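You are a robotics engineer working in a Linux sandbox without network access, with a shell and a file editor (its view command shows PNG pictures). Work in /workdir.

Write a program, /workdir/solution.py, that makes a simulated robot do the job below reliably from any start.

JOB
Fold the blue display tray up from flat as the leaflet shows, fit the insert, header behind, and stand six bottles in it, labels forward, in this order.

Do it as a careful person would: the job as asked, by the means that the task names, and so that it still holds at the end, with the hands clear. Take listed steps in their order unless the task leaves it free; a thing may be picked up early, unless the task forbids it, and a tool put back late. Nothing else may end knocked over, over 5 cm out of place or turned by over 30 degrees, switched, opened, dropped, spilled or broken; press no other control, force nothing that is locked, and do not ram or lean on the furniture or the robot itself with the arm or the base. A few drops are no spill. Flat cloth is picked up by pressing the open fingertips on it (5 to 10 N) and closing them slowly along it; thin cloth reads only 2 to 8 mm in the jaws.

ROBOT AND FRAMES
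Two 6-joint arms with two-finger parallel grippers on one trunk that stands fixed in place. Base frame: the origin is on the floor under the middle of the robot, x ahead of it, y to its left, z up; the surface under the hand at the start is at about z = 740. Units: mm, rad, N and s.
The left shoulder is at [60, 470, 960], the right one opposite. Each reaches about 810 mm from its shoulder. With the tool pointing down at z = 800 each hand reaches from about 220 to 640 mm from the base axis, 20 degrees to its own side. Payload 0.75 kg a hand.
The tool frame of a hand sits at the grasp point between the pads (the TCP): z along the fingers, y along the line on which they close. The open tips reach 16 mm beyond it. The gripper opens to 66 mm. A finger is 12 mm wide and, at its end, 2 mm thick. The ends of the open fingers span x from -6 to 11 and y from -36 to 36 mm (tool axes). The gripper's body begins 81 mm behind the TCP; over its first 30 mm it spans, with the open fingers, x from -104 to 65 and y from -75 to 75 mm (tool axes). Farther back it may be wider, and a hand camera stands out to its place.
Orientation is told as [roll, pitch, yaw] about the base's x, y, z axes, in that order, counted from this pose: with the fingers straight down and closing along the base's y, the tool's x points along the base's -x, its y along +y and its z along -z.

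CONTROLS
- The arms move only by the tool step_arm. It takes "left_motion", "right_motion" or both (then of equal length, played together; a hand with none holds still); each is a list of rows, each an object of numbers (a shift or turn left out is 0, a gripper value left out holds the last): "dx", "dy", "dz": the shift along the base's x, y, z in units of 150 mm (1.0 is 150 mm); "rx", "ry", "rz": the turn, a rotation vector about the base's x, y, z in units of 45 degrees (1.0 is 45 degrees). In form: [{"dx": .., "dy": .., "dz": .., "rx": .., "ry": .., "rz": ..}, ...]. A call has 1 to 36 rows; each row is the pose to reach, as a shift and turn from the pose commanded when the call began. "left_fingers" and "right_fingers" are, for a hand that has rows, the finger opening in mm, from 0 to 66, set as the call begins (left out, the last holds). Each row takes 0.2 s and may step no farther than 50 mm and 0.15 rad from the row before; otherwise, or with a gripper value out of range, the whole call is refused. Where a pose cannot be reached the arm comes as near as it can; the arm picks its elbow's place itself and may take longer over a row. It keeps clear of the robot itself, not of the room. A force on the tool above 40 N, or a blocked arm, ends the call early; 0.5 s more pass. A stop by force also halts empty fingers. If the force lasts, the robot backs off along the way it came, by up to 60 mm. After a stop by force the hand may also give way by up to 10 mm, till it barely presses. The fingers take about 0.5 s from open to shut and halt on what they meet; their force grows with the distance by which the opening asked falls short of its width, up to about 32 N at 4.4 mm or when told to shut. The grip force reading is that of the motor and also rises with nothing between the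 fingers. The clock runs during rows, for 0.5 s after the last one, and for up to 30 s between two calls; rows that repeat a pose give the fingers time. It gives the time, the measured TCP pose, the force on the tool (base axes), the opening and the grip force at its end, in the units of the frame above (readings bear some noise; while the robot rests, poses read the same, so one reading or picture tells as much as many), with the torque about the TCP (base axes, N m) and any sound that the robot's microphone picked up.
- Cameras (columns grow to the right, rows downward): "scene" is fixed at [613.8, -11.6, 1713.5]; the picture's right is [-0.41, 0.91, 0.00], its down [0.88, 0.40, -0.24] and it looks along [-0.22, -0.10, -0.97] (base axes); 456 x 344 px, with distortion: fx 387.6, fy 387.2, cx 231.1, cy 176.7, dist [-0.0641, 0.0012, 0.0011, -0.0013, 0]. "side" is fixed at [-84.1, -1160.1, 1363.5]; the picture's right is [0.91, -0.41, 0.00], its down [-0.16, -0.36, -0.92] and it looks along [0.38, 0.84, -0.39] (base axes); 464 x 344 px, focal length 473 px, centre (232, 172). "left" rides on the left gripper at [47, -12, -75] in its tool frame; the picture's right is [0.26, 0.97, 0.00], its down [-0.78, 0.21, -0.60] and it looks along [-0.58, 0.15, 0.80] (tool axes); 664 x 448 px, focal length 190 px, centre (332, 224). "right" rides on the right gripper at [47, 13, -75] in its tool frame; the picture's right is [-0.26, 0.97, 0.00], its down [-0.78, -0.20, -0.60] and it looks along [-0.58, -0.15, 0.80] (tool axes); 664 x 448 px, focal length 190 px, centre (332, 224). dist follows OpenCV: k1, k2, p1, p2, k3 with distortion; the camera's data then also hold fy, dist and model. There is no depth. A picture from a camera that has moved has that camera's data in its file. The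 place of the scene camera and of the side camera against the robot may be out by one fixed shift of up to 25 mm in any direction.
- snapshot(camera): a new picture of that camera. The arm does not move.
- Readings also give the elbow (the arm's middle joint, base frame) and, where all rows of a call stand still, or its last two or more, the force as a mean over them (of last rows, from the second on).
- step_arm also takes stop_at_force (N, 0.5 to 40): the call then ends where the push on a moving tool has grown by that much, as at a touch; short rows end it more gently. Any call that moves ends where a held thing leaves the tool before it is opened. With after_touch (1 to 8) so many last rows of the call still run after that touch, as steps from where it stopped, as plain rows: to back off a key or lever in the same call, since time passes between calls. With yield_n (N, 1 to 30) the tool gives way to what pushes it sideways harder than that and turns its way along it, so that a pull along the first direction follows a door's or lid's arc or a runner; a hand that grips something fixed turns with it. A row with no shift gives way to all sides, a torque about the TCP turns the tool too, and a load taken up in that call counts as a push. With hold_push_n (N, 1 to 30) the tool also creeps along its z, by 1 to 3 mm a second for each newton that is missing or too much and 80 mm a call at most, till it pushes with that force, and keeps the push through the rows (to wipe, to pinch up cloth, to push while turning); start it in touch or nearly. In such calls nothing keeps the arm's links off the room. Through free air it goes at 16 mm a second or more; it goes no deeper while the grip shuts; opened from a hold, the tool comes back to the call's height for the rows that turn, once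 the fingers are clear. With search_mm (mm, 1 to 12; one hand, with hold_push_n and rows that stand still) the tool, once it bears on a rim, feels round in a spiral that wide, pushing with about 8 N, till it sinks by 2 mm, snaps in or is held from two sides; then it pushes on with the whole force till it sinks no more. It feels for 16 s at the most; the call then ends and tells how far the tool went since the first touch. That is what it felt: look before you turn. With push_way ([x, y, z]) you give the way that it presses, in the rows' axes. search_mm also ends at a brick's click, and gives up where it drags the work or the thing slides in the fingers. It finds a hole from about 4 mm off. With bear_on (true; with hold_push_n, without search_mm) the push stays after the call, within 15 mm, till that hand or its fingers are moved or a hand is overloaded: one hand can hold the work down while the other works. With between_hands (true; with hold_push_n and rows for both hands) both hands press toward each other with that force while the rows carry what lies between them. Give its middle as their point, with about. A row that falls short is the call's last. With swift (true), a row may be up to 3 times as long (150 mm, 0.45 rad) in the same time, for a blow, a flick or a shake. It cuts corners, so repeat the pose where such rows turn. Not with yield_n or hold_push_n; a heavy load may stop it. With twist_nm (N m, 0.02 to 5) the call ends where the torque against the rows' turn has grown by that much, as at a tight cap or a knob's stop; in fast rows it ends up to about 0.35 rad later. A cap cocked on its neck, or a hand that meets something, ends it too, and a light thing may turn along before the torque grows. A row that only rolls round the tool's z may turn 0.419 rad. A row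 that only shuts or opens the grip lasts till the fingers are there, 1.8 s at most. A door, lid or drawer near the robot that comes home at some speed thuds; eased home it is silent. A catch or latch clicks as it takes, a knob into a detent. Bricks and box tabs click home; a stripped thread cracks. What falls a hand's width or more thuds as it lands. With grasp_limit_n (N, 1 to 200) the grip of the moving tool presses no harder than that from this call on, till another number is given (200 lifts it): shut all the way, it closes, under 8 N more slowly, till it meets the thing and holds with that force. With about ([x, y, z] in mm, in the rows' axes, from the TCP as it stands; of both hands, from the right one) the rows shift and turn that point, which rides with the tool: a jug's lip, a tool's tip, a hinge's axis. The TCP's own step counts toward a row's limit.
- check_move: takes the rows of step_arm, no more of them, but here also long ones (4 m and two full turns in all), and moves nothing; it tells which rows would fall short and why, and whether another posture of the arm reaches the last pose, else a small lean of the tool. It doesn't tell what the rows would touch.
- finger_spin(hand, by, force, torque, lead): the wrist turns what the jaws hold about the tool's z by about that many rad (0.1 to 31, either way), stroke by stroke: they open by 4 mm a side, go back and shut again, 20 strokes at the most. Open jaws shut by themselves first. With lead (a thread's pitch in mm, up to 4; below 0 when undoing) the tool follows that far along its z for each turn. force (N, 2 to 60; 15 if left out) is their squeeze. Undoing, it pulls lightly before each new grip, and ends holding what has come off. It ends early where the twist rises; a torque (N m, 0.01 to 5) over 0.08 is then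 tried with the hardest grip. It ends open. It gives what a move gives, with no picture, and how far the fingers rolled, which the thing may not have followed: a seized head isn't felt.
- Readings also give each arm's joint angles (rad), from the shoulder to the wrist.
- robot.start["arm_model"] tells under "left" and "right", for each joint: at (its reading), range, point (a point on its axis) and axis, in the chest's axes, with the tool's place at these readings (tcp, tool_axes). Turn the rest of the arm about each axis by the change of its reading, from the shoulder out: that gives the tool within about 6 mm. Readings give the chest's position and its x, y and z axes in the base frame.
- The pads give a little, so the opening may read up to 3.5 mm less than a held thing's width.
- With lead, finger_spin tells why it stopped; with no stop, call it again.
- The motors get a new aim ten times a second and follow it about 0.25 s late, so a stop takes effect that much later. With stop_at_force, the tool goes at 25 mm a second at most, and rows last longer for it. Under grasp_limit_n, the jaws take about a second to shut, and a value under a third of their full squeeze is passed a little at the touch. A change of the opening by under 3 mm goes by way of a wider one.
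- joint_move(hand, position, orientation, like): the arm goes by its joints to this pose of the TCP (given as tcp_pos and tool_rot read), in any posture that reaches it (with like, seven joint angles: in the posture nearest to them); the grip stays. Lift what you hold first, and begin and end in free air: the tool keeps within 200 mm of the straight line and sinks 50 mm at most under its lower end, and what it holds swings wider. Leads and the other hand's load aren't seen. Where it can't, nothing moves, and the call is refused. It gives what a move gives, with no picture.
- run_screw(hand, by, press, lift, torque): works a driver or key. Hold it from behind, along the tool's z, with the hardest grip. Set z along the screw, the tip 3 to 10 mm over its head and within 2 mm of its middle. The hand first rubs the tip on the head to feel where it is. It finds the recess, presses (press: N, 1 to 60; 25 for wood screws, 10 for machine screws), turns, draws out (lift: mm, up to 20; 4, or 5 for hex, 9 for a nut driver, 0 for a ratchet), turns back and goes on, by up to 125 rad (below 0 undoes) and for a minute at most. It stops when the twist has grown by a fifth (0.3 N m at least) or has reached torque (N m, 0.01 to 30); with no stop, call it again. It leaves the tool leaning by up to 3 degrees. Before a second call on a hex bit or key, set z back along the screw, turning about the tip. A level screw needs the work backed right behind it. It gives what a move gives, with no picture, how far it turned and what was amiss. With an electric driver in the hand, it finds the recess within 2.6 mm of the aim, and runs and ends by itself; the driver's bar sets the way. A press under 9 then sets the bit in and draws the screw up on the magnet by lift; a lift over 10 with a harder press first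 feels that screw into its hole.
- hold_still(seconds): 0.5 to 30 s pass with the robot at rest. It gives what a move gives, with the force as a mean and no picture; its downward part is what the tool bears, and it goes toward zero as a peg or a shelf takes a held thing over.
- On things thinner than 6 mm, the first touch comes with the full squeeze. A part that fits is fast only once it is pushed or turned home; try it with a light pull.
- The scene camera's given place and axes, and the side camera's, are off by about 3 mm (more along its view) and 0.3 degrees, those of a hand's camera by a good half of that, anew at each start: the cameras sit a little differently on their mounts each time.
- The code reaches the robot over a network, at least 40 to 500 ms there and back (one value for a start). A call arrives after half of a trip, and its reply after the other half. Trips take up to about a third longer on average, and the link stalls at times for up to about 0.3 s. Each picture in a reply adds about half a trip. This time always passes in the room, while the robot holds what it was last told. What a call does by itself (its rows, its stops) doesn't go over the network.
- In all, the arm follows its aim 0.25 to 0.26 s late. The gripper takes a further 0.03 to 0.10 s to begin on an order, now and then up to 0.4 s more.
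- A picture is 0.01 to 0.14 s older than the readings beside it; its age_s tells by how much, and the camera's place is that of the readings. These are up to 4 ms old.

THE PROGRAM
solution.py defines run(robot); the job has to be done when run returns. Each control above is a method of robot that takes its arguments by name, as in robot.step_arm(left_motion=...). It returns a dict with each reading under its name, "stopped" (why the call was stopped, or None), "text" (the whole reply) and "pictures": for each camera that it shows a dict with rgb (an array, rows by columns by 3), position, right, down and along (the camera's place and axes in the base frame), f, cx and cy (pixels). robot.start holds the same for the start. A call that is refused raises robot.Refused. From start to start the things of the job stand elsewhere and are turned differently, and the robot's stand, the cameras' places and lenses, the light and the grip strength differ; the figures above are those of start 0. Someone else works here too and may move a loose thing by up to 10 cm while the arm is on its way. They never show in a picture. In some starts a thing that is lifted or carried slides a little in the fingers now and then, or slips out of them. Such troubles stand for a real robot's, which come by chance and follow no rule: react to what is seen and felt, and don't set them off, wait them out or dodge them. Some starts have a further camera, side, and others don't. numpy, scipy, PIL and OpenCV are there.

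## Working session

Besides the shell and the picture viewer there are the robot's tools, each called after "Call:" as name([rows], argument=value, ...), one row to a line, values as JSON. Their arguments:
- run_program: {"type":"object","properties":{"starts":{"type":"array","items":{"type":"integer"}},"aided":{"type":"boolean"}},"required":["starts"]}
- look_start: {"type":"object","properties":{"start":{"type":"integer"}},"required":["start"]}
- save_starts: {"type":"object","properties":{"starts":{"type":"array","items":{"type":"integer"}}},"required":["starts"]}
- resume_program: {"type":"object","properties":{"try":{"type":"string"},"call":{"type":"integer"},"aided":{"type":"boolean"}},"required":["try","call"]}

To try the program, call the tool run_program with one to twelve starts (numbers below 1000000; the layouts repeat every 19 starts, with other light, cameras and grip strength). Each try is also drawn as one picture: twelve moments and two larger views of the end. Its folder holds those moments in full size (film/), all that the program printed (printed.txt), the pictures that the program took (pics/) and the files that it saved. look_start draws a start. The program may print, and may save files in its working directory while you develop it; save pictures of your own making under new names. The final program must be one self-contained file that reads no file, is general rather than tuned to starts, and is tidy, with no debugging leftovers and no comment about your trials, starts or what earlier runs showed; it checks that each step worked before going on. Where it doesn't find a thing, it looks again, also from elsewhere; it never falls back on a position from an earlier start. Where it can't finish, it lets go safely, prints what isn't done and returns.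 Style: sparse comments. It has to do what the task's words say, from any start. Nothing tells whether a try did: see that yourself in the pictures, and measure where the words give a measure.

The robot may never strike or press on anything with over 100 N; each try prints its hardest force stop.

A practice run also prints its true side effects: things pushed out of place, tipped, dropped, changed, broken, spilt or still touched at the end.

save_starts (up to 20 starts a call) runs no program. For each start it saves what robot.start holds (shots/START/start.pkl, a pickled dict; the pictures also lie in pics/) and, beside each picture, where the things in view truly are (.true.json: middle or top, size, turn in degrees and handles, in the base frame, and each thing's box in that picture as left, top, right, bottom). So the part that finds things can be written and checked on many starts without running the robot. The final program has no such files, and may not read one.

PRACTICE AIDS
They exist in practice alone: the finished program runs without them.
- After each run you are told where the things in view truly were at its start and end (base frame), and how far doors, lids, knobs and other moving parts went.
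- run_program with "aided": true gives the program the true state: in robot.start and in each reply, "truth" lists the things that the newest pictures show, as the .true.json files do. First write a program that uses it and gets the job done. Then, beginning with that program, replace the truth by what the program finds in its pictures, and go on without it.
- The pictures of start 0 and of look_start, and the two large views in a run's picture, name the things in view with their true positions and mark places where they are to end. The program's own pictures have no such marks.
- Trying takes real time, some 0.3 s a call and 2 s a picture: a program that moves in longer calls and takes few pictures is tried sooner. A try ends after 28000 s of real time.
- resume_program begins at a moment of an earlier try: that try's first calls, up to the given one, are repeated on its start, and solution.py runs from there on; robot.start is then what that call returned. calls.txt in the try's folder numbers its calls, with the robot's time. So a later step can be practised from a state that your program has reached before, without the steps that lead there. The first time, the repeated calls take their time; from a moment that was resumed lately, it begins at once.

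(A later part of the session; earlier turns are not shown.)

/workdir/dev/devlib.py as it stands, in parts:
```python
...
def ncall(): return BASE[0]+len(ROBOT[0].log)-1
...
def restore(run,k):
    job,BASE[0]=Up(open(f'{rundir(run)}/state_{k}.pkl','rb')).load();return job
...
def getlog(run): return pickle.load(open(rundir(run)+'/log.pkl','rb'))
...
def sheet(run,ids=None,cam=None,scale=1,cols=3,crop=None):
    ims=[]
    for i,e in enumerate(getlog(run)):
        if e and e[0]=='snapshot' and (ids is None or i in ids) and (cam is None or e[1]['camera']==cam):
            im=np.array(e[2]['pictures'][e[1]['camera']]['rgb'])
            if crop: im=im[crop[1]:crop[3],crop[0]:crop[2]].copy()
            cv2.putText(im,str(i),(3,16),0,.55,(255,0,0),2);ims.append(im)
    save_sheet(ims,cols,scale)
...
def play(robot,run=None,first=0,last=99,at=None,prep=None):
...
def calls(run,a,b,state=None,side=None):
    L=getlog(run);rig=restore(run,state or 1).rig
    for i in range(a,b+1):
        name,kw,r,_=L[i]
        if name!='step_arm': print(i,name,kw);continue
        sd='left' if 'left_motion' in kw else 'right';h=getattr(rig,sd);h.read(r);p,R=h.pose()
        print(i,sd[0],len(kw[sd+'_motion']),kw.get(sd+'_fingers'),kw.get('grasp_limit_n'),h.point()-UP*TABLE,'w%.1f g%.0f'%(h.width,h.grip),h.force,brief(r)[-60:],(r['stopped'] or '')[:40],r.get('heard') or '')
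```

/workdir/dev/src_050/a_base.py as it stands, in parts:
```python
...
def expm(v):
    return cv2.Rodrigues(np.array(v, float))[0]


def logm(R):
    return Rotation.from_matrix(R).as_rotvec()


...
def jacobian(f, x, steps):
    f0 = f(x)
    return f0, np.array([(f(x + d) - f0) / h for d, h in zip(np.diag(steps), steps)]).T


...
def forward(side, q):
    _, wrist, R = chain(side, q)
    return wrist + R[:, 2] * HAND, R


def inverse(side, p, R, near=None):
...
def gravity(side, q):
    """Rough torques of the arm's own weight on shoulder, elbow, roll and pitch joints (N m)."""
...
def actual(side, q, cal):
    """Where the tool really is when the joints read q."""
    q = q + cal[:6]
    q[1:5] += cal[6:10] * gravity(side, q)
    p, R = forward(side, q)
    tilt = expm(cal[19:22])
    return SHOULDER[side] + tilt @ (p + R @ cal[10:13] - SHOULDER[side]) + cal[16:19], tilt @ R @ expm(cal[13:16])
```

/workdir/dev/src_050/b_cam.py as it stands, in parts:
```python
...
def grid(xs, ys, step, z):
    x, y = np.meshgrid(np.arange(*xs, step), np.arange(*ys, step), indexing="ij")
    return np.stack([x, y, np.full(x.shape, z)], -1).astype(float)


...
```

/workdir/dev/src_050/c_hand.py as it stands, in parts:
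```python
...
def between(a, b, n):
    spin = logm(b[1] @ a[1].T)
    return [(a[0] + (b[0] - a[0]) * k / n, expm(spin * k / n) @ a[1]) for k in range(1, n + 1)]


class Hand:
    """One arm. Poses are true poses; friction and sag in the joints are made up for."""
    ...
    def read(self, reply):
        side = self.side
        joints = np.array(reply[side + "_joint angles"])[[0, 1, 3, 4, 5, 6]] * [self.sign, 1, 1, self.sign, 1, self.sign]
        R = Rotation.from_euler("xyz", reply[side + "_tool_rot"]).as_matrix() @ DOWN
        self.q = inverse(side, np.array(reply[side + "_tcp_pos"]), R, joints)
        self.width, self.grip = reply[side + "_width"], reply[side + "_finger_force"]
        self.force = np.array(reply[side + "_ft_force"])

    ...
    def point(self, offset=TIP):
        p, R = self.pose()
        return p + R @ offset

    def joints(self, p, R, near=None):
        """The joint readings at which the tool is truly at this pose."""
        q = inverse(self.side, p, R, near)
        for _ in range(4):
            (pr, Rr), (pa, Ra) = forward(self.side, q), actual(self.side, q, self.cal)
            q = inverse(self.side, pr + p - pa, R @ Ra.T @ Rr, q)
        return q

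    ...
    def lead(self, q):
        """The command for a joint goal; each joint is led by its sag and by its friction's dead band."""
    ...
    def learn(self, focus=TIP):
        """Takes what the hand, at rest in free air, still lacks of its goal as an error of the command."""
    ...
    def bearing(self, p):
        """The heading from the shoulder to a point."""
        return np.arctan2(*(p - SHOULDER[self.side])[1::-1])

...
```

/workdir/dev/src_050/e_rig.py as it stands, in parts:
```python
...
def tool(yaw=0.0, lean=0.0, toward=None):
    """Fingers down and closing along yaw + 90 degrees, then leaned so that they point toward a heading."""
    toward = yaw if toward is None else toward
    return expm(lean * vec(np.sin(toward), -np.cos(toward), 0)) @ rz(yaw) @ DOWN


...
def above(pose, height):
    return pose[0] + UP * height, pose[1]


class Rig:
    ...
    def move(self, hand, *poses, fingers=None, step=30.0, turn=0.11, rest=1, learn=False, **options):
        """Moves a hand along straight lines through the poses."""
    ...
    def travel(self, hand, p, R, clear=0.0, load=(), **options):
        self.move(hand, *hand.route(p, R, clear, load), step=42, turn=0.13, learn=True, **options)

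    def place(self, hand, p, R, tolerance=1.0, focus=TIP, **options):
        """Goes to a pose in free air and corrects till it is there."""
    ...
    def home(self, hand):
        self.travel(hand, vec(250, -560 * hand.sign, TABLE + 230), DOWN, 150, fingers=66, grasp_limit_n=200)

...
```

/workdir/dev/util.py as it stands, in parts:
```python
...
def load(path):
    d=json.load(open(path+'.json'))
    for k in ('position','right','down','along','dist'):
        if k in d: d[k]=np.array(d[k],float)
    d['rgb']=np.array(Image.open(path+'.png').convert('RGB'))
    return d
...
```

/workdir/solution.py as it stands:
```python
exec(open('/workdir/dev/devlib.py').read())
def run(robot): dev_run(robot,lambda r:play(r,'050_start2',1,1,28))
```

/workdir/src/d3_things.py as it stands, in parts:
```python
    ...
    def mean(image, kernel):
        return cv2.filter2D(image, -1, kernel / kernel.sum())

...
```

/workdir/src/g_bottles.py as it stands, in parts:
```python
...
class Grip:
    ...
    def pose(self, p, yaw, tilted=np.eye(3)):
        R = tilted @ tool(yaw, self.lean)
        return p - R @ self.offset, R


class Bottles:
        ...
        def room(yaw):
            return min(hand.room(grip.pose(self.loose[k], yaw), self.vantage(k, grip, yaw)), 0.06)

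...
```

```bash
cd /workdir; python3 - <<'E'
exec(open('/workdir/dev/devlib.py').read())
calls('052',44,56,2)
L=getlog('052')
for i in (51,52,53,54): print(i,L[i][2]['time'],[ (t['centre'],t['yaw'],t.get('tilt')) for t in L[i][2]['truth'] if 'bottle' in t['name'] and t['centre'][1]>100], L[i][2].get('heard'))
sheet('052',[43,68,75,77,113,160],scale=.7)
E
```

```text
44 l 3 46.0 None [463.  189.3  34.7] w45.8 g0 [-4.5  2.7  1.7]  @374,-244,741 -88 t0  
45 l 1 None None [462.4 189.4  23. ] w45.8 g0 [-5.1  2.6  2.2]  @374,-244,741 -88 t0  
46 l 2 None None [463.2 189.1  13.4] w45.8 g0 [-2.5  1.4  1.8]  @374,-244,741 -88 t0  
47 l 1 None None [458.3 191.5   7.7] w45.8 g0 [ 7.3 -2.1 -2.7]  @374,-244,741 -88 t0  
48 l 1 None None [464.1 189.4  13.2] w45.8 g0 [-5.6  1.9  0.6]  @374,-244,741 -88 t0  
49 l 1 None None [459.6 191.    7.9] w45.8 g0 [ 6.6 -3.6 -2.5]  @374,-244,741 -88 t0  
50 l 1 None None [463.2 188.5  14.7] w45.8 g0 [-6.1  3.   1.3]  @374,-244,741 -88 t0  
51 l 4 0.0 None [463.6 188.4  14.8] w27.3 g30 [-6.2  3.4  1.4]  @374,-244,741 -88 t0  
52 l 4 None None [459.7 190.5  38.5] w27.1 g30 [ 2.6 -0.9 -3.8]  @374,-244,741 -88 t0  
53 l 36 None None [449.6 193.4 129.1] w0.0 g23 [-5.7  2.4  0.7]  @374,-244,741 -88 t0 stopped in row 7 (left hand): the held t 
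54 l 3 14.0 200 [452.7 192.6 137. ] w14.0 g0 [ 0.7 -0.9 -2.2]  @374,-244,741 -88 t0  
55 l 3 None None [453.7 191.7 195. ] w14.0 g0 [ 0.6 -0.5 -2.7]  @374,-244,741 -88 t0  
56 l 24 66.0 200 [247.1 556.  222.2] w65.5 g0 [2.5 0.2 1.3]  @374,-244,741 -88 t0  
51 112.5 [([433.0, 172.0, 757.0], -60.0, 90)] None
52 114.0 [([430.0, 173.0, 781.0], -61.0, 90)] None
53 116.1 [([439.0, 183.0, 758.0], -65.0, 90)] None
54 117.4 [([439.0, 183.0, 758.0], -65.0, 90)] None
```

View /workdir/pics/sheet.png

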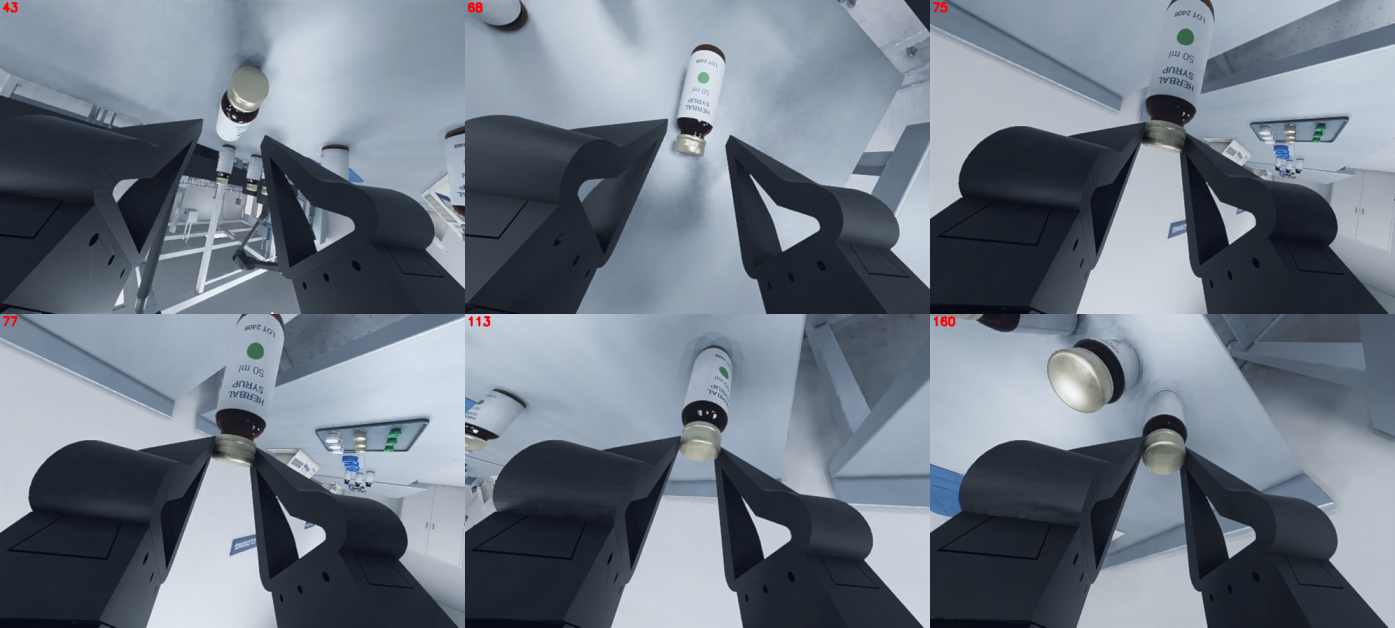

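```bash
cd /workdir; cat > /tmp/t.py <<'E'
exec(open('/workdir/dev/devlib.py').read())
np.set_printoptions(precision=1)
L=getlog('052');rig=restore('052',2).rig;h=rig.left
for a,b in ((45,51),(87,93),(105,111),(123,129)):
    q0=None
    for i in range(a,b+1):
        h.read(L[i][2]);kw=L[i][1]['left_motion'][-1]
        print(i,len(L[i][1]['left_motion']),h.point()-UP*TABLE,'dq',(h.q-q0)*1000 if q0 is not None else h.q,'cmd',vec(kw['dx'],kw['dy'],kw['dz'])*150);q0=h.q.copy()
    print()
E
python3 /tmp/t.py
```

```text
45 1 [462.4 189.4  23. ] dq [-0.4  1.1  0.9 -0.6  1.7  2.4] cmd [  0.2   0.3 -12.2]
46 2 [463.2 189.1  13.4] dq [ -0.1  17.1  -3.    1.6 -18.   13.4] cmd [ -0.7   0.5 -11.7]
47 1 [458.3 191.5   7.7] dq [  0.5  -0.4  25.8   1.6 -10.2   7.2] cmd [-1.5  0.6  6.1]
48 1 [464.1 189.4  13.2] dq [ -0.1   8.3 -41.1   0.1  19.8 -12.1] cmd [ 2.  -2.9 -3.9]
49 1 [459.6 191.    7.9] dq [  0.5  -5.5  33.9  -1.4 -18.6   7.1] cmd [-2.9 -1.2  6. ]
50 1 [463.2 188.5  14.7] dq [ -0.6  -0.9 -24.2  -4.6  15.2  -8.9] cmd [ 1.1 -1.8 -4.1]
51 4 [463.6 188.4  14.8] dq [ -1.3   5.9 -12.7   2.9   8.9  -2.8] cmd [-0.  0.  0.]

87 1 [273.4  53.6  89.3] dq [-1.1  0.5  1.7  0.   0.9  0. ] cmd [ -0.1  -0.1 -12.1]
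88 2 [273.4  52.7  80.1] dq [ -1.2  16.3   8.3   0.9 -28.5  -4.1] cmd [-0.7 -0.1 -8.7]
89 1 [272.   53.3  79.8] dq [-2.1 -0.6  1.8  0.6  2.9 -2.4] cmd [ 0.4 -1.4 11.2]
90 1 [271.3  53.9  80.4] dq [-0.7 -0.7 -1.7 -0.5  7.3  3.7] cmd [ 4.  -0.9  3.3]
91 1 [272.4  51.6  81.5] dq [ 0.1  0.3 -3.8 -0.9 -5.5  2.5] cmd [ 1.9  0.2 -8.8]
92 1 [272.8  53.6  80.1] dq [ 3.1  0.6  3.9 -0.7  0.4  5.5] cmd [-0.9  3.9  5.5]
93 4 [272.9  54.   79.8] dq [ 1.5 -3.1  7.2 -3.2 -9.   3.5] cmd [-0. -0. -0.]

105 1 [586.6  23.6  92.1] dq [-0.7  1.   0.7  0.   0.9  0. ] cmd [  0.1  -0.3 -12. ]
106 2 [585.5  24.1  82.8] dq [ -0.7   2.5  26.9   0.9 -30.4  -1.7] cmd [  0.6   3.4 -10.4]
107 1 [584.2  24.1  78.9] dq [  0.4  -0.3  13.3  -7.6 -11.9   6.3] cmd [ 2.2  0.2 14.5]
108 1 [585.9  26.5  80.3] dq [ 4.6 -3.7  2.6 -1.6  0.6 12.7] cmd [3.9 0.  8.7]
109 1 [585.5  26.4  82.7] dq [-0.5 -2.  -4.9  0.5  9.  -2.4] cmd [-2.  -1.3 -6.9]
110 1 [587.1  24.7  86.8] dq [  0.2   2.3 -16.   -2.7   6.8   1. ] cmd [-0.8 -0.4 -8.2]
111 4 [588.4  24.7  87.1] dq [ 0.7  2.6 -5.1  2.2 -0.5 -4.4] cmd [-0.  0.  0.]

123 1 [381.7  17.7  91. ] dq [-1.   0.7  1.2  0.   1.1  0. ] cmd [  0.   -0.2 -12.1]
124 2 [381.7  17.7  79.8] dq [ -1.1  15.   11.9   3.  -27.   -4.9] cmd [ -4.6  -3.  -10.5]
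125 1 [379.7  18.7  78.3] dq [-1.2 -1.5  7.6 -1.6 -1.  -1.4] cmd [-0.1 -2.3 13.5]
126 1 [382.   14.8  83.2] dq [ -1.    3.3 -22.7   0.9  10.4  -2.3] cmd [ 1.6 -3.2 -5.6]
127 1 [379.1  18.3  76.6] dq [ -0.4  -1.   24.4  -0.7 -14.4   0.8] cmd [-2.6  3.4  5.4]
128 1 [380.5  16.6  82.6] dq [  0.3  -1.4 -18.4   0.   17.9  -1.5] cmd [ 3.3 -3.4  4.1]
129 4 [381.2  15.7  84.1] dq [ 0.2 -0.4 -4.3 -0.5  1.6  2.5] cmd [ 0.  0. -0.]
```

```bash
cd /workdir; cat > /tmp/play.py <<'E'
exec(open('/workdir/dev/devlib.py').read())
np.set_printoptions(precision=1)
class Fake: pass
def series(run,side):
    L=getlog(run);f=Fake();f.start=L[0][2];h=Hand(f,side);cmd=h.command;out=[];qc0=inverse(side,*cmd,h.q)
    for i,e in enumerate(L[1:],1):
        n,kw,r,_=e
        if n!='step_arm': continue
        if r['stopped']: break
        if side+'_motion' not in kw: continue
        rows=kw[side+'_motion'];h.read(r);Q=[qc0]
        for k in rows:
            c=(cmd[0]+150*vec(k['dx'],k['dy'],k['dz']),expm(vec(k['rx'],k['ry'],k['rz'])*np.pi/4)@cmd[1]);Q.append(inverse(side,*c,h.q))
        cmd=c;qc0=Q[-1];out.append((i,np.array(Q),h.q.copy(),h.point()[2]-TABLE,r['time']))
    return out
if __name__=='__main__':
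  for run in ['050_start12','050_start17','050_start5','050_start18','050_start1','049_start16']:
    for side in ('left','right'):
        S=series(run,side);res=[]
        for j in range(6):
            A=[];y=[]
            for (i0,Q0,q0,z0,_),(i,Q,q,z,_) in zip(S,S[1:]):
                d=np.diff(Q[:,j]);d=d[abs(d)>1e-4]
                if z<85 or len(d)==0 or abs(d[-1])<0.004 or abs(q[j]-q0[j])<0.003: continue
                g=np.r_[0,gravity(side,q),0][j];A.append([np.sign(d[-1]),g,1]);y.append((Q[-1,j]-q[j])*1000)
            A=np.array(A);y=np.array(y);x=least_squares(lambda x:A@x-y,np.zeros(3),loss='soft_l1',f_scale=2).x
            res.append('%.1f±%.1f'%(x[0],1.48*np.median(abs(A@x-y))))
        print(run,side,len(y),*res)
E
python3 /tmp/play.py
```

```text
050_start12 left 134 3.1±2.1 11.0±3.6 6.7±4.9 2.0±3.0 1.1±5.5 5.4±5.0
050_start12 right 44 3.2±2.2 11.5±3.7 10.2±3.9 0.2±3.0 2.0±3.9 4.8±3.7
050_start17 left 106 3.1±3.9 11.2±5.6 6.4±5.7 1.5±2.9 0.8±4.9 5.1±5.5
050_start17 right 47 -16.0±52.3 36.8±43.7 -9.9±57.6 -34.2±97.7 3.6±131.2 -7.0±99.7
050_start5 left 109 4.5±3.3 9.2±4.4 7.5±4.1 1.7±2.2 2.2±3.7 3.4±4.8
050_start5 right 52 3.6±2.3 10.0±3.2 9.3±5.2 -0.2±2.6 1.4±4.0 3.7±4.5
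050_start18 left 109 5.0±3.0 10.9±5.0 8.2±3.7 1.8±2.7 1.6±3.6 4.0±4.0
050_start18 right 58 4.0±3.1 12.2±5.1 8.2±7.0 0.5±2.4 2.7±4.7 4.3±3.8
050_start1 left 40 4.7±2.4 10.5±5.1 7.3±3.2 3.0±2.9 1.1±4.0 6.2±4.9
050_start1 right 22 4.5±2.4 8.5±3.2 8.5±3.1 2.7±2.9 2.5±4.6 3.4±1.7
049_start16 left 31 3.6±2.3 9.8±3.5 7.7±5.2 2.2±3.1 2.3±3.7 4.4±4.9
049_start16 right 9 3.2±1.6 9.2±2.4 8.4±3.5 3.2±1.3 1.4±2.6 4.1±3.7
```

```bash
cd /workdir; cat > /tmp/t.py <<'E'
exec(open('/tmp/play.py').read().split('if __name__')[0])
rows=[]
for run in ['050_start12','050_start17','050_start5','050_start18','050_start1']:
    for side in ('left','right'):
        if (run,side)==('050_start17','right'): continue
        S=series(run,side);seq=[];txt=[]
        for a,b,c in zip(S,S[1:],S[2:]):
            if len(b[1])==2 and b[0]==a[0]+1:
                seq.append(np.linalg.norm(forward(side,b[2])[0]-forward(side,a[2])[0]))
                rows.append((b[1][-1]-b[1][0],b[2]-a[2],c[1][-1]-c[1][0],c[2]-b[2]))
            else:
                if len(seq)>=2: txt.append('/'.join('%.0f'%v for v in seq))
                seq=[]
        print(run,side,' '.join(txt))
R=np.array(rows)*1000
import matplotlib;matplotlib.use('Agg');import matplotlib.pyplot as plt
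f,ax=plt.subplots(2,3,figsize=(13,7))
for j,a in enumerate(ax.ravel()): a.plot(R[:,0,j],R[:,1,j],'.');a.grid();a.set_xlim(-45,45);a.set_ylim(-25,25);a.set_title(str(j))
plt.tight_layout();plt.savefig('/workdir/pics/sheet.png',dpi=80)
E
python3 /tmp/t.py
```

```text
050_start12 left 3/4/2 1/1 1/3/6/4 12/9/4/2 6/1 5/3/2/2/0 4/1/3/0 2/5/10/5 1/2/1/2 2/2/1/3 2/5/1/2 2/1/2 2/2/3/7 3/1/1/0 2/1/3/3 2/5/2/1 2/1/3/2
050_start12 right 5/1 4/1 3/1 4/1 12/8 3/3 12/8 3/3/2/3 1/3/2/8 9/2/6/3
050_start17 left 2/1 12/2/5/7 2/2/4/4 6/1 5/2/4/3/3/0 0/2/1/1/1/0 2/3/3/1 1/3/2/2 1/4/4/1 3/5/5/4 2/1 3/3/2/3 1/1/2/2 2/2/4/3 3/2/1 1/1/2/5
050_start5 left 11/10/8/7 7/1 3/1 8/2 1/1
050_start5 right 6/0 6/0 1/1 1/0 2/1/1/3/1 2/0 7/1 5/0 5/3/1/2/1 9/7 3/0 11/8 9/2/6/1
050_start18 left 0/2 1/1/2/3 2/1/2 7/0 1/2/1/1/1/1 2/3 5/2/3/2/0
050_start18 right 8/0 8/1 1/3/3/4 1/2/0/3 2/1 7/0 2/1/3/4/1/1 8/1 10/5 3/1 10/7 2/1/3/1 2/3/2/1 2/1/1/1
050_start1 left 3/0/1/0 8/1 4/2/2/0 2/1 7/2 2/0
050_start1 right 7/0 7/0 3/2/3/1 3/1 2/3/1 7/1 1/1/3/1 17/7 2/1Traceback (most recent call last):
  File "/tmp/t.py", line 16, in <module>
    import matplotlib;matplotlib.use('Agg');import matplotlib.pyplot as plt
    ^^^^^^^^^^^^^^^^^
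ModuleNotFoundError: No module named 'matplotlib'
```

```bash
cd /workdir; cat > /tmp/t.py <<'E'
exec(open('/tmp/play.py').read().split('if __name__')[0])
np.set_printoptions(precision=0,formatter={'float':lambda v:'%4.0f'%v})
S=series('050_start12','left');n=0;on=False
for a,b,c,d in zip(S,S[1:],S[2:],S[3:]):
    one=lambda s:len(s[1])==2
    if one(b) or (one(c) and one(d)) or (on and one(a)):
        if not on: print();n+=1
        on=True
        if 12<n<19: print(b[0],len(b[1])-1,'dcmd',(b[1][-1]-b[1][0])*1000,'dq',(b[2]-a[2])*1000,'wind',(b[1][-1]-b[2]+np.r_[0,SAG*gravity('left',b[2]),0])*1000)
    else: on=False
E
python3 /tmp/t.py | cat -s
```

```text
347 1 dcmd [  -0    0   -0   -0   -0    0] dq [   0    0   -1    0    0   -0] wind [   9    9  -14   20   11  -21]
348 8 dcmd [  43 -177  349 -408  -51  476] dq [  43 -157  329 -399  -45  464] wind [   9  -15    5   11    4   -9]
349 1 dcmd [   0   31    6    3   -1   -0] dq [   1    2   -0    5    2   -4] wind [   8   14   11   10    1   -5]
359 2 dcmd [  14  -55   21 -129   32  128] dq [  10  -20   25 -141   22  144] wind [  11  -21    7   22   10  -21]
362 1 dcmd [ -14   62  -17  131  -31 -128] dq [   5   14   -8  115   -9 -111] wind [  -7   27   -2   37  -11  -38]
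377 1 dcmd [  -0  -41  -10    5    3  -15] dq [  -8    5  -16   22  -10  -29] wind [   0  -19    5   20    1  -24]
378 1 dcmd [   0    0   -0    0    0   -0] dq [   1   -0   -0   12    2   -4] wind [  -0  -19    5    9   -0  -20]
379 5 dcmd [ -11 -275  -66  611  171 -673] dq [  -7 -272  -57  609  171 -671] wind [  -5  -23   -1   11    2  -22]

432 2 dcmd [   2    4   21    1  -25   -4] dq [  -0    6   20    1  -22   -4] wind [   0   10   -4    3    6  -10]
433 1 dcmd [   4    4  -25   -1    8   10] dq [  -0    7  -15    4    8   -2] wind [   5    8  -14   -2    6    1]
434 1 dcmd [  -4  -26   22    1   -6   -7] dq [  -0   -2   18   -0   -8   -3] wind [   1  -16  -10   -0    8   -3]
435 1 dcmd [  -1   33  -48   -4   25   11] dq [   1   -1  -30   -3   20    4] wind [  -1   17  -27   -2   12    4]
436 1 dcmd [  -1  -28   44    4  -25  -13] dq [  -0   -0   17    1  -12    0] wind [  -2  -11   -0    2   -1  -10]
437 4 dcmd [  -0   39   24    3  -40   -8] dq [  -0   24   10   -0  -34   -8] wind [  -2    4   13    5   -6   -9]

455 2 dcmd [  11    8   11    1  -19   -0] dq [   3   12    2    5  -10   -2] wind [   9    5    7   -3   -2   -1]
456 1 dcmd [  -7    2  -18    0    2   -1] dq [   0    2   -4   -4   -1    0] wind [   2    6   -6    1    0   -2]
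457 1 dcmd [   0  -26   22    0   -5   -1] dq [   0    1    3   -1   -2    2] wind [   2  -21   13    3   -3   -5]
458 1 dcmd [   2   -1  -12   -1    6    5] dq [  -0   -0   -0    2    4   -1] wind [   4  -22    0    0   -1    1]
459 1 dcmd [  -1   26  -14   -1    6    6] dq [   0   -1   -3   -0   -1    3] wind [   4    5  -11   -1    6    3]
460 4 dcmd [   0   18   38    4  -42  -17] dq [   0    9   34    2  -46   -7] wind [   3   14   -7    1    9   -6]

498 1 dcmd [   0  -26    1   -0    5    3] dq [  -0   -7    6    3   -1   -3] wind [   6  -11    1   -0    6   -3]
499 4 dcmd [  -5   25  -11   -1   -2   -3] dq [   0    0   -0    1   -0   -2] wind [   0   14   -9   -2    4   -5]

504 2 dcmd [  -1   13    4    1  -17   -4] dq [  -0   15    4    1  -16   -6] wind [  -3   11   -3    3    2  -10]
505 1 dcmd [  -0    3  -23   -1    8    2] dq [   0    1   -7    1    4   -0] wind [  -4   13  -19    1    5   -8]
506 1 dcmd [  -1    0   18    1   -5   -3] dq [  -1    3    1    2   -6   -3] wind [  -4   11   -3    0    6   -8]
507 1 dcmd [  -1  -27    4    0   -0   -1] dq [  -0   -0    3    1    2   -5] wind [  -4  -16   -1   -1    4   -3]
508 1 dcmd [  -1    1  -22   -1    9    2] dq [  -0   -0  -10   -1   10    1] wind [  -4  -15  -14   -1    3   -2]
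509 4 dcmd [   0   43   36    4  -43   -9] dq [  -1   17   23    4  -43   -3] wind [  -3   11   -1   -1    3   -8]

521 2 dcmd [   2   19    9    4  -28   -6] dq [   1   22   10    5  -31   -7] wind [   6    9    3    2    3   -3]
522 1 dcmd [   1  -25   -8   -1    6    7] dq [   0   -0    2    4    6   -0] wind [   7  -15   -7   -3    4    4]
523 1 dcmd [  -8   26  -18   -3    8    2] dq [   0   -0  -12   -3    4    7] wind [  -1   11  -13   -3    7   -1]
524 1 dcmd [  -2  -21   25    3  -10  -10] dq [   1    0    3   -2   -3    1] wind [  -4  -10    9    2   -1  -12]
525 1 dcmd [  -0   -5    5    1   -3   -1] dq [  -2    0    6    5   -5   -8] wind [  -3  -16    7   -2    1   -6]
526 4 dcmd [  -0    0   -0   -0    0    0] dq [  -0   -1    1   -1   -2   -2] wind [  -3  -15    6   -1    3   -4]
```

```bash
cd /workdir; cat > dev/fine.py <<'E'
exec(open('/workdir/dev/devlib.py').read())
def err(h,pose): return h.point()-pose[0]-pose[1]@TIP
def send(rig,h,goal,n,rest):
    c=h.lead(goal);cs=between(h.command,c,n)+[c]*rest
    r=rig.robot.step_arm(**{h.side+'_motion':h.rows(cs)});h.read(r)
def s0(rig,h,pose):
    rig.move(h,above(pose,22),above(pose,10),learn=True,rest=0);rig.place(h,*pose,0.7)
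def s1(rig,h,pose):
    rig.move(h,above(pose,22),above(pose,10),learn=True,rest=1);rig.move(h,pose,learn=True)
def s2(rig,h,pose):
    for z in (18,8,0): rig.move(h,above(pose,z),learn=True,step=6,rest=1)
def s3(rig,h,pose):
    s1(rig,h,pose)
    for _ in range(4):
        if np.linalg.norm(err(h,pose))<0.7: break
        send(rig,h,h.joints(*pose,h.goal),4,2);h.learn()
def s4(rig,h,pose):
    s1(rig,h,pose)
    for _ in range(4):
        e=-err(h,pose)
        if np.linalg.norm(e)<0.7: break
        def tip(q):
            p,R=actual(h.side,q,h.cal);return p+R@TIP
        _,J=jacobian(tip,h.goal,np.full(6,1e-5))
        from scipy.optimize import lsq_linear
        lo=np.where((h.way>0)&(PLAY>0.005),0,-1);hi=np.where((h.way<0)&(PLAY>0.005),0,1)
        dq=lsq_linear(np.vstack([J,np.diag([20,20,20,40,40,200])]),np.r_[e,np.zeros(6)],(lo,hi+1e-9)).x
        if np.linalg.norm(J@dq)<0.4: break
        send(rig,h,h.goal+dq,2,1);h.learn()
    return pose[0]+(pose[1]-h.aim()[1])@TIP,h.aim()[1]
def main(robot):
    rig=Rig(robot);rng=np.random.default_rng(int(robot.start['left_tcp_pos'][0]*10));res=[]
    for h in rig.hands: rig.home(h)
    h=rig.left
    for t in range(5):
        while 1:
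            p=vec(rng.uniform(290,560),rng.uniform(-10,330),TABLE+190);pose=p,tool(h.bearing(p)+rng.uniform(-1.5,1.5),0.2)
            if h.room(pose,above(pose,50))>0.05: break
        for k,s in enumerate((s0,s1,s2,s3,s4)):
            rig.travel(h,*above((pose[0]+np.r_[rng.uniform(-25,25,2),0],pose[1]),40),0);rig.move(h,above(pose,28),rest=0)
            n=ncall();q=s(rig,h,pose) or pose;n=ncall()-n
            rig.move(h,h.aim(),rest=1);e1=err(h,pose)
            rig.move(h,above(q,-12),step=6);e2=err(h,above(q,-12))
            res.append((k,n,*e1,*e2,np.linalg.norm(logm(h.pose()[1]@pose[1].T))))
    pickle.dump(np.array(res),open('res.pkl','wb'))
E
printf "exec(open('/workdir/dev/fine.py').read())\ndef run(robot): dev_run(robot,main)\n" > solution.py; cat > /tmp/r.py <<'E'
import numpy as np,pickle,glob,os
n=sorted(os.listdir('/workdir/runs'))[-1][:3]
R=np.vstack([pickle.load(open(f,'rb')) for f in glob.glob(f'/workdir/runs/{n}_*/res.pkl')])
for k in sorted(set(R[:,0])):
    r=R[R[:,0]==k];f=lambda v:'%.1f/%.1f/%.1f'%(np.median(v),np.percentile(v,90),v.max())
    print(int(k),len(r),'calls %.1f'%r[:,1].mean(),'xy',f(np.hypot(r[:,2],r[:,3])),'z',f(abs(r[:,4])),'| xy',f(np.hypot(r[:,5],r[:,6])),'z',f(abs(r[:,7])),'rot',f(np.degrees(r[:,8])))
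E
```

```text
(no output)
```

Call:
run_program(starts=[2,5,12,17], aided=true)

```text
start 2: the program ran to its end; ended at 268 s after 196 calls; force stops 0; side effects: none; picture: runs/053_start2/film.png
truly, at the start (base frame, mm): blue display tray middle [374.0, -244.0, 741.0], turned -88.0 degrees; white display insert middle [387.0, -652.0, 802.0], turned 35.0 degrees; syrup bottle middle [293.0, -35.0, 788.0], turned -30.0 degrees; syrup bottle middle [276.0, 55.0, 788.0], turned -134.0 degrees; syrup bottle middle [383.0, 18.0, 788.0], turned -87.0 degrees; syrup bottle middle [382.0, 131.0, 788.0], turned -2.0 degrees; syrup bottle middle [479.0, 1.0, 788.0], turned -113.0 degrees; syrup bottle middle [587.0, 28.0, 788.0], turned -153.0 degrees; blue display tray right outer wall middle [378.0, -359.0, 741.0], turned to 0.0 degrees (shut 90.0, open 0.0); blue display tray right wall top middle [379.0, -385.0, 741.0], turned to -0.0 degrees (shut 90.0, open 0.0); blue display tray right back ear middle [459.0, -355.0, 741.0], turned to 0.0 degrees (shut 90.0, open 0.0); blue display tray right inner wall middle [380.0, -410.0, 741.0], turned to -0.0 degrees (shut 90.0, open 0.0); blue display tray right front ear middle [298.0, -361.0, 741.0], turned to 0.0 degrees (shut 90.0, open 0.0); blue display tray back wall middle [456.0, -241.0, 741.0], turned to -0.0 degrees (shut 90.0, open 0.0); blue display tray front wall middle [292.0, -247.0, 741.0], turned to -0.0 degrees (shut 90.0, open 0.0); blue display tray left outer wall middle [370.0, -130.0, 741.0], turned to 0.0 degrees (shut 90.0, open 0.0)
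truly, at the end (base frame, mm): blue display tray middle [374.0, -244.0, 741.0], turned -88.0 degrees; white display insert middle [387.0, -652.0, 802.0], turned 35.0 degrees; syrup bottle middle [293.0, -35.0, 788.0], turned -30.0 degrees; syrup bottle middle [276.0, 55.0, 788.0], turned -134.0 degrees; syrup bottle middle [383.0, 18.0, 788.0], turned -87.0 degrees; syrup bottle middle [382.0, 131.0, 788.0], turned -2.0 degrees; syrup bottle middle [479.0, 1.0, 788.0], turned -113.0 degrees; syrup bottle middle [587.0, 28.0, 788.0], turned -153.0 degrees; blue display tray left inner wall middle [368.0, -79.0, 741.0], turned to -0.0 degrees (shut 90.0, open 0.0); blue display tray left back ear middle [450.0, -128.0, 741.0], turned to 0.0 degrees (shut 90.0, open 0.0); blue display tray left wall top middle [369.0, -104.0, 741.0], turned to -0.0 degrees (shut 90.0, open 0.0); blue display tray left outer wall middle [370.0, -130.0, 741.0], turned to 0.0 degrees (shut 90.0, open 0.0); blue display tray right inner wall middle [380.0, -410.0, 741.0], turned to -0.0 degrees (shut 90.0, open 0.0); blue display tray right front ear middle [298.0, -361.0, 741.0], turned to 0.0 degrees (shut 90.0, open 0.0); blue display tray right wall top middle [379.0, -385.0, 741.0], turned to -0.0 degrees (shut 90.0, open 0.0); blue display tray right outer wall middle [378.0, -359.0, 741.0], turned to 0.0 degrees (shut 90.0, open 0.0)
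truly, parts that move: blue display tray right outer wall turns from 90 (shut) to 0 (open) degrees: 0 at the start, 0 to 0 on the way, 0 at the end; blue display tray right wall top turns from 90 (shut) to 0 (open) degrees: -0 at the start, -0 to -0 on the way, -0 at the end; blue display tray right back ear turns from 90 (shut) to 0 (open) degrees: 0 at the start, 0 to 0 on the way, 0 at the end; blue display tray right inner wall turns from 90 (shut) to 0 (open) degrees: -0 at the start, -0 to -0 on the way, -0 at the end; blue display tray right front ear turns from 90 (shut) to 0 (open) degrees: 0 at the start, 0 to 0 on the way, 0 at the end; blue display tray back wall turns from 90 (shut) to 0 (open) degrees: -0 at the start, -0 to -0 on the way, -0 at the end; blue display tray front wall turns from 90 (shut) to 0 (open) degrees: -0 at the start, -0 to -0 on the way, -0 at the end; blue display tray left outer wall turns from 90 (shut) to 0 (open) degrees: 0 at the start, 0 to 0 on the way, 0 at the end

start 5: the program ran to its end; ended at 251 s after 192 calls; force stops 0; side effects: none; picture: runs/053_start5/film.png
truly, at the start (base frame, mm): blue display tray middle [429.0, -68.0, 741.0], turned 117.0 degrees; white display insert middle [364.0, -347.0, 802.0], turned 59.0 degrees; syrup bottle middle [329.0, 148.0, 788.0], turned -84.0 degrees; syrup bottle middle [331.0, 258.0, 788.0], turned -9.0 degrees; syrup bottle middle [412.0, 170.0, 788.0], turned -115.0 degrees; syrup bottle middle [426.0, 268.0, 788.0], turned -26.0 degrees; syrup bottle middle [526.0, 172.0, 788.0], turned -162.0 degrees; syrup bottle middle [616.0, 200.0, 788.0], turned -29.0 degrees; blue display tray back wall middle [355.0, -104.0, 741.0], turned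 to -0.0 degrees (shut 90.0, open 0.0); blue display tray right back ear middle [306.0, -2.0, 741.0], turned to -0.0 degrees (shut 90.0, open 0.0); blue display tray right outer wall middle [378.0, 35.0, 741.0], turned to 0.0 degrees (shut 90.0, open 0.0); blue display tray right wall top middle [366.0, 58.0, 741.0], turned to -0.0 degrees (shut 90.0, open 0.0); blue display tray left back ear middle [408.0, -206.0, 741.0], turned to 0.0 degrees (shut 90.0, open 0.0); blue display tray right inner wall middle [355.0, 81.0, 741.0], turned to -0.0 degrees (shut 90.0, open 0.0); blue display tray front wall middle [502.0, -31.0, 741.0], turned to -0.0 degrees (shut 90.0, open 0.0); blue display tray left outer wall middle [480.0, -170.0, 741.0], turned to 0.0 degrees (shut 90.0, open 0.0)
truly, at the end (base frame, mm): blue display tray middle [429.0, -68.0, 741.0], turned 117.0 degrees; white display insert middle [364.0, -347.0, 802.0], turned 59.0 degrees; syrup bottle middle [329.0, 148.0, 788.0], turned -84.0 degrees; syrup bottle middle [331.0, 258.0, 788.0], turned -9.0 degrees; syrup bottle middle [412.0, 170.0, 788.0], turned -115.0 degrees; syrup bottle middle [426.0, 268.0, 788.0], turned -26.0 degrees; syrup bottle middle [526.0, 172.0, 788.0], turned -162.0 degrees; syrup bottle middle [616.0, 200.0, 788.0], turned -29.0 degrees; blue display tray right front ear middle [450.0, 70.0, 741.0], turned to -0.0 degrees (shut 90.0, open 0.0); blue display tray right inner wall middle [355.0, 81.0, 741.0], turned to -0.0 degrees (shut 90.0, open 0.0); blue display tray right wall top middle [366.0, 58.0, 741.0], turned to -0.0 degrees (shut 90.0, open 0.0); blue display tray right outer wall middle [378.0, 35.0, 741.0], turned to 0.0 degrees (shut 90.0, open 0.0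); blue display tray front wall middle [502.0, -31.0, 741.0], turned to -0.0 degrees (shut 90.0, open 0.0); blue display tray right back ear middle [306.0, -2.0, 741.0], turned to -0.0 degrees (shut 90.0, open 0.0); blue display tray left back ear middle [408.0, -206.0, 741.0], turned to 0.0 degrees (shut 90.0, open 0.0); blue display tray back wall middle [355.0, -104.0, 741.0], turned to -0.0 degrees (shut 90.0, open 0.0)
truly, parts that move: blue display tray back wall turns from 90 (shut) to 0 (open) degrees: -0 at the start, -0 to -0 on the way, -0 at the end; blue display tray right back ear turns from 90 (shut) to 0 (open) degrees: -0 at the start, -0 to -0 on the way, -0 at the end; blue display tray right outer wall turns from 90 (shut) to 0 (open) degrees: 0 at the start, 0 to 0 on the way, 0 at the end; blue display tray right wall top turns from 90 (shut) to 0 (open) degrees: -0 at the start, -0 to -0 on the way, -0 at the end; blue display tray left back ear turns from 90 (shut) to 0 (open) degrees: 0 at the start, 0 to 0 on the way, 0 at the end; blue display tray right inner wall turns from 90 (shut) to 0 (open) degrees: -0 at the start, -0 to -0 on the way, -0 at the end; blue display tray front wall turns from 90 (shut) to 0 (open) degrees: -0 at the start, -0 to -0 on the way, -0 at the end; blue display tray left outer wall turns from 90 (shut) to 0 (open) degrees: 0 at the start, 0 to 0 on the way, 0 at the end

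start 12: the program ran to its end; ended at 294 s after 203 calls; force stops 0; side effects: none; picture: runs/053_start12/film.png
truly, at the start (base frame, mm): blue display tray middle [460.0, -162.0, 741.0], turned -126.0 degrees; white display insert middle [427.0, -621.0, 802.0], turned 96.0 degrees; syrup bottle middle [319.0, -29.0, 788.0], turned -25.0 degrees; syrup bottle middle [340.0, 86.0, 788.0], turned -7.0 degrees; syrup bottle middle [452.0, 78.0, 788.0], turned -89.0 degrees; syrup bottle middle [485.0, 181.0, 788.0], turned 11.0 degrees; syrup bottle middle [535.0, 68.0, 788.0], turned -117.0 degrees; syrup bottle middle [409.0, 151.0, 788.0], turned 80.0 degrees; blue display tray right outer wall middle [392.0, -255.0, 741.0], turned to 0.0 degrees (shut 90.0, open 0.0); blue display tray right wall top middle [377.0, -276.0, 741.0], turned to -0.0 degrees (shut 90.0, open 0.0); blue display tray right back ear middle [458.0, -302.0, 741.0], turned to 0.0 degrees (shut 90.0, open 0.0); blue display tray back wall middle [526.0, -211.0, 741.0], turned to -0.0 degrees (shut 90.0, open 0.0); blue display tray right inner wall middle [362.0, -296.0, 741.0], turned to -0.0 degrees (shut 90.0, open 0.0); blue display tray right front ear middle [328.0, -207.0, 741.0], turned to 0.0 degrees (shut 90.0, open 0.0); blue display tray front wall middle [394.0, -114.0, 741.0], turned to -0.0 degrees (shut 90.0, open 0.0); blue display tray left outer wall middle [528.0, -70.0, 741.0], turned to 0.0 degrees (shut 90.0, open 0.0)
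truly, at the end (base frame, mm): blue display tray middle [460.0, -162.0, 741.0], turned -126.0 degrees; white display insert middle [427.0, -621.0, 802.0], turned 96.0 degrees; syrup bottle middle [319.0, -29.0, 788.0], turned -25.0 degrees; syrup bottle middle [340.0, 86.0, 788.0], turned -7.0 degrees; syrup bottle middle [452.0, 78.0, 788.0], turned -89.0 degrees; syrup bottle middle [485.0, 181.0, 788.0], turned 11.0 degrees; syrup bottle middle [535.0, 68.0, 788.0], turned -117.0 degrees; syrup bottle middle [409.0, 151.0, 788.0], turned 80.0 degrees; blue display tray left front ear middle [463.0, -23.0, 741.0], turned to -0.0 degrees (shut 90.0, open 0.0); blue display tray front wall middle [394.0, -114.0, 741.0], turned to -0.0 degrees (shut 90.0, open 0.0); blue display tray left inner wall middle [558.0, -29.0, 741.0], turned to -0.0 degrees (shut 90.0, open 0.0); blue display tray left wall top middle [543.0, -49.0, 741.0], turned to -0.0 degrees (shut 90.0, open 0.0); blue display tray left outer wall middle [528.0, -70.0, 741.0], turned to 0.0 degrees (shut 90.0, open 0.0); blue display tray right inner wall middle [362.0, -296.0, 741.0], turned to -0.0 degrees (shut 90.0, open 0.0); blue display tray right wall top middle [377.0, -276.0, 741.0], turned to -0.0 degrees (shut 90.0, open 0.0); blue display tray left back ear middle [592.0, -118.0, 741.0], turned to 0.0 degrees (shut 90.0, open 0.0)
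truly, parts that move: blue display tray right outer wall turns from 90 (shut) to 0 (open) degrees: 0 at the start, 0 to 0 on the way, 0 at the end; blue display tray right wall top turns from 90 (shut) to 0 (open) degrees: -0 at the start, -0 to -0 on the way, -0 at the end; blue display tray right back ear turns from 90 (shut) to 0 (open) degrees: 0 at the start, 0 to 0 on the way, 0 at the end; blue display tray back wall turns from 90 (shut) to 0 (open) degrees: -0 at the start, -0 to -0 on the way, -0 at the end; blue display tray right inner wall turns from 90 (shut) to 0 (open) degrees: -0 at the start, -0 to -0 on the way, -0 at the end; blue display tray right front ear turns from 90 (shut) to 0 (open) degrees: 0 at the start, 0 to 0 on the way, 0 at the end; blue display tray front wall turns from 90 (shut) to 0 (open) degrees: -0 at the start, -0 to -0 on the way, -0 at the end; blue display tray left outer wall turns from 90 (shut) to 0 (open) degrees: 0 at the start, 0 to 0 on the way, 0 at the end

start 17: the program ran to its end; ended at 30 s after 18 calls; force stops 0; side effects: none; picture: runs/053_start17/film.png
truly, at the start (base frame, mm): blue display tray middle [403.0, -126.0, 741.0], turned 127.0 degrees; white display insert middle [406.0, -449.0, 802.0], turned 14.0 degrees; syrup bottle middle [503.0, 106.0, 788.0], turned -24.0 degrees; syrup bottle middle [302.0, 221.0, 788.0], turned 63.0 degrees; syrup bottle middle [396.0, 151.0, 788.0], turned -152.0 degrees; syrup bottle middle [373.0, 231.0, 788.0], turned -30.0 degrees; syrup bottle middle [591.0, 171.0, 788.0], turned -86.0 degrees; syrup bottle middle [514.0, 171.0, 788.0], turned -166.0 degrees; blue display tray back wall middle [337.0, -175.0, 741.0], turned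 to -0.0 degrees (shut 90.0, open 0.0); blue display tray left outer wall middle [472.0, -217.0, 741.0], turned to 0.0 degrees (shut 90.0, open 0.0); blue display tray left back ear middle [407.0, -265.0, 741.0], turned to 0.0 degrees (shut 90.0, open 0.0); blue display tray front wall middle [469.0, -76.0, 741.0], turned to -0.0 degrees (shut 90.0, open 0.0); blue display tray left wall top middle [487.0, -238.0, 741.0], turned to -0.0 degrees (shut 90.0, open 0.0); blue display tray right outer wall middle [334.0, -34.0, 741.0], turned to 0.0 degrees (shut 90.0, open 0.0); blue display tray right back ear middle [270.0, -83.0, 741.0], turned to -0.0 degrees (shut 90.0, open 0.0); blue display tray left front ear middle [536.0, -168.0, 741.0], turned to -0.0 degrees (shut 90.0, open 0.0)
truly, at the end (base frame, mm): blue display tray middle [403.0, -126.0, 741.0], turned 127.0 degrees; white display insert middle [406.0, -449.0, 802.0], turned 14.0 degrees; syrup bottle middle [503.0, 106.0, 788.0], turned -24.0 degrees; syrup bottle middle [302.0, 221.0, 788.0], turned 63.0 degrees; syrup bottle middle [396.0, 151.0, 788.0], turned -152.0 degrees; syrup bottle middle [373.0, 231.0, 788.0], turned -30.0 degrees; syrup bottle middle [591.0, 171.0, 788.0], turned -86.0 degrees; syrup bottle middle [514.0, 171.0, 788.0], turned -166.0 degrees; blue display tray right front ear middle [399.0, 14.0, 741.0], turned to -0.0 degrees (shut 90.0, open 0.0); blue display tray front wall middle [469.0, -76.0, 741.0], turned to -0.0 degrees (shut 90.0, open 0.0); blue display tray right outer wall middle [334.0, -34.0, 741.0], turned to 0.0 degrees (shut 90.0, open 0.0); blue display tray right wall top middle [319.0, -13.0, 741.0], turned to -0.0 degrees (shut 90.0, open 0.0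); blue display tray right inner wall middle [304.0, 7.0, 741.0], turned to -0.0 degrees (shut 90.0, open 0.0); blue display tray left front ear middle [536.0, -168.0, 741.0], turned to -0.0 degrees (shut 90.0, open 0.0); leaflet middle [730.0, -119.0, 873.0], turned -82.0 degrees; blue display tray right back ear middle [270.0, -83.0, 741.0], turned to -0.0 degrees (shut 90.0, open 0.0)
truly, parts that move: blue display tray back wall turns from 90 (shut) to 0 (open) degrees: -0 at the start, -0 to -0 on the way, -0 at the end; blue display tray left outer wall turns from 90 (shut) to 0 (open) degrees: 0 at the start, 0 to 0 on the way, 0 at the end; blue display tray left back ear turns from 90 (shut) to 0 (open) degrees: 0 at the start, 0 to 0 on the way, 0 at the end; blue display tray front wall turns from 90 (shut) to 0 (open) degrees: -0 at the start, -0 to -0 on the way, -0 at the end; blue display tray left wall top turns from 90 (shut) to 0 (open) degrees: -0 at the start, -0 to -0 on the way, -0 at the end; blue display tray right outer wall turns from 90 (shut) to 0 (open) degrees: 0 at the start, 0 to 0 on the way, 0 at the end; blue display tray right back ear turns from 90 (shut) to 0 (open) degrees: -0 at the start, -0 to -0 on the way, -0 at the end; blue display tray left front ear turns from 90 (shut) to 0 (open) degrees: -0 at the start, -0 to -0 on the way, -0 at the end
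```

```bash
cd /workdir; ./o | head -20; python3 /tmp/r.py
```

```text
== /workdir/runs/053_start12
== /workdir/runs/053_start17
Traceback (most recent call last):
  File "<string>", line 42, in dev_run
  File "<string>", line 40, in main
  File "<string>", line 933, in travel
  File "<string>", line 906, in move
  File "<string>", line 368, in plan
<run_path>.Failed: the left arm cannot reach [507.  87. 955.]

== /workdir/runs/053_start2
== /workdir/runs/053_start5
0 15 calls 4.8 xy 0.6/1.1/1.3 z 0.7/1.4/2.1 | xy 1.0/1.5/2.5 z 0.8/1.7/2.2 rot 0.4/0.6/0.7
1 15 calls 2.0 xy 0.9/1.7/1.9 z 0.5/2.0/2.7 | xy 1.0/1.6/1.8 z 0.5/1.5/2.7 rot 0.5/0.6/0.7
2 15 calls 3.0 xy 0.9/1.5/1.7 z 0.3/1.7/2.8 | xy 1.0/1.3/1.6 z 0.5/1.5/2.4 rot 0.2/0.4/0.5
3 15 calls 4.9 xy 0.7/1.7/2.9 z 0.4/2.2/4.2 | xy 0.8/1.7/1.8 z 0.7/1.9/3.3 rot 0.3/0.5/0.6
4 15 calls 4.3 xy 0.6/1.1/1.6 z 1.1/2.0/2.3 | xy 1.0/2.5/2.6 z 2.3/3.8/5.1 rot 0.9/5.5/8.1
```

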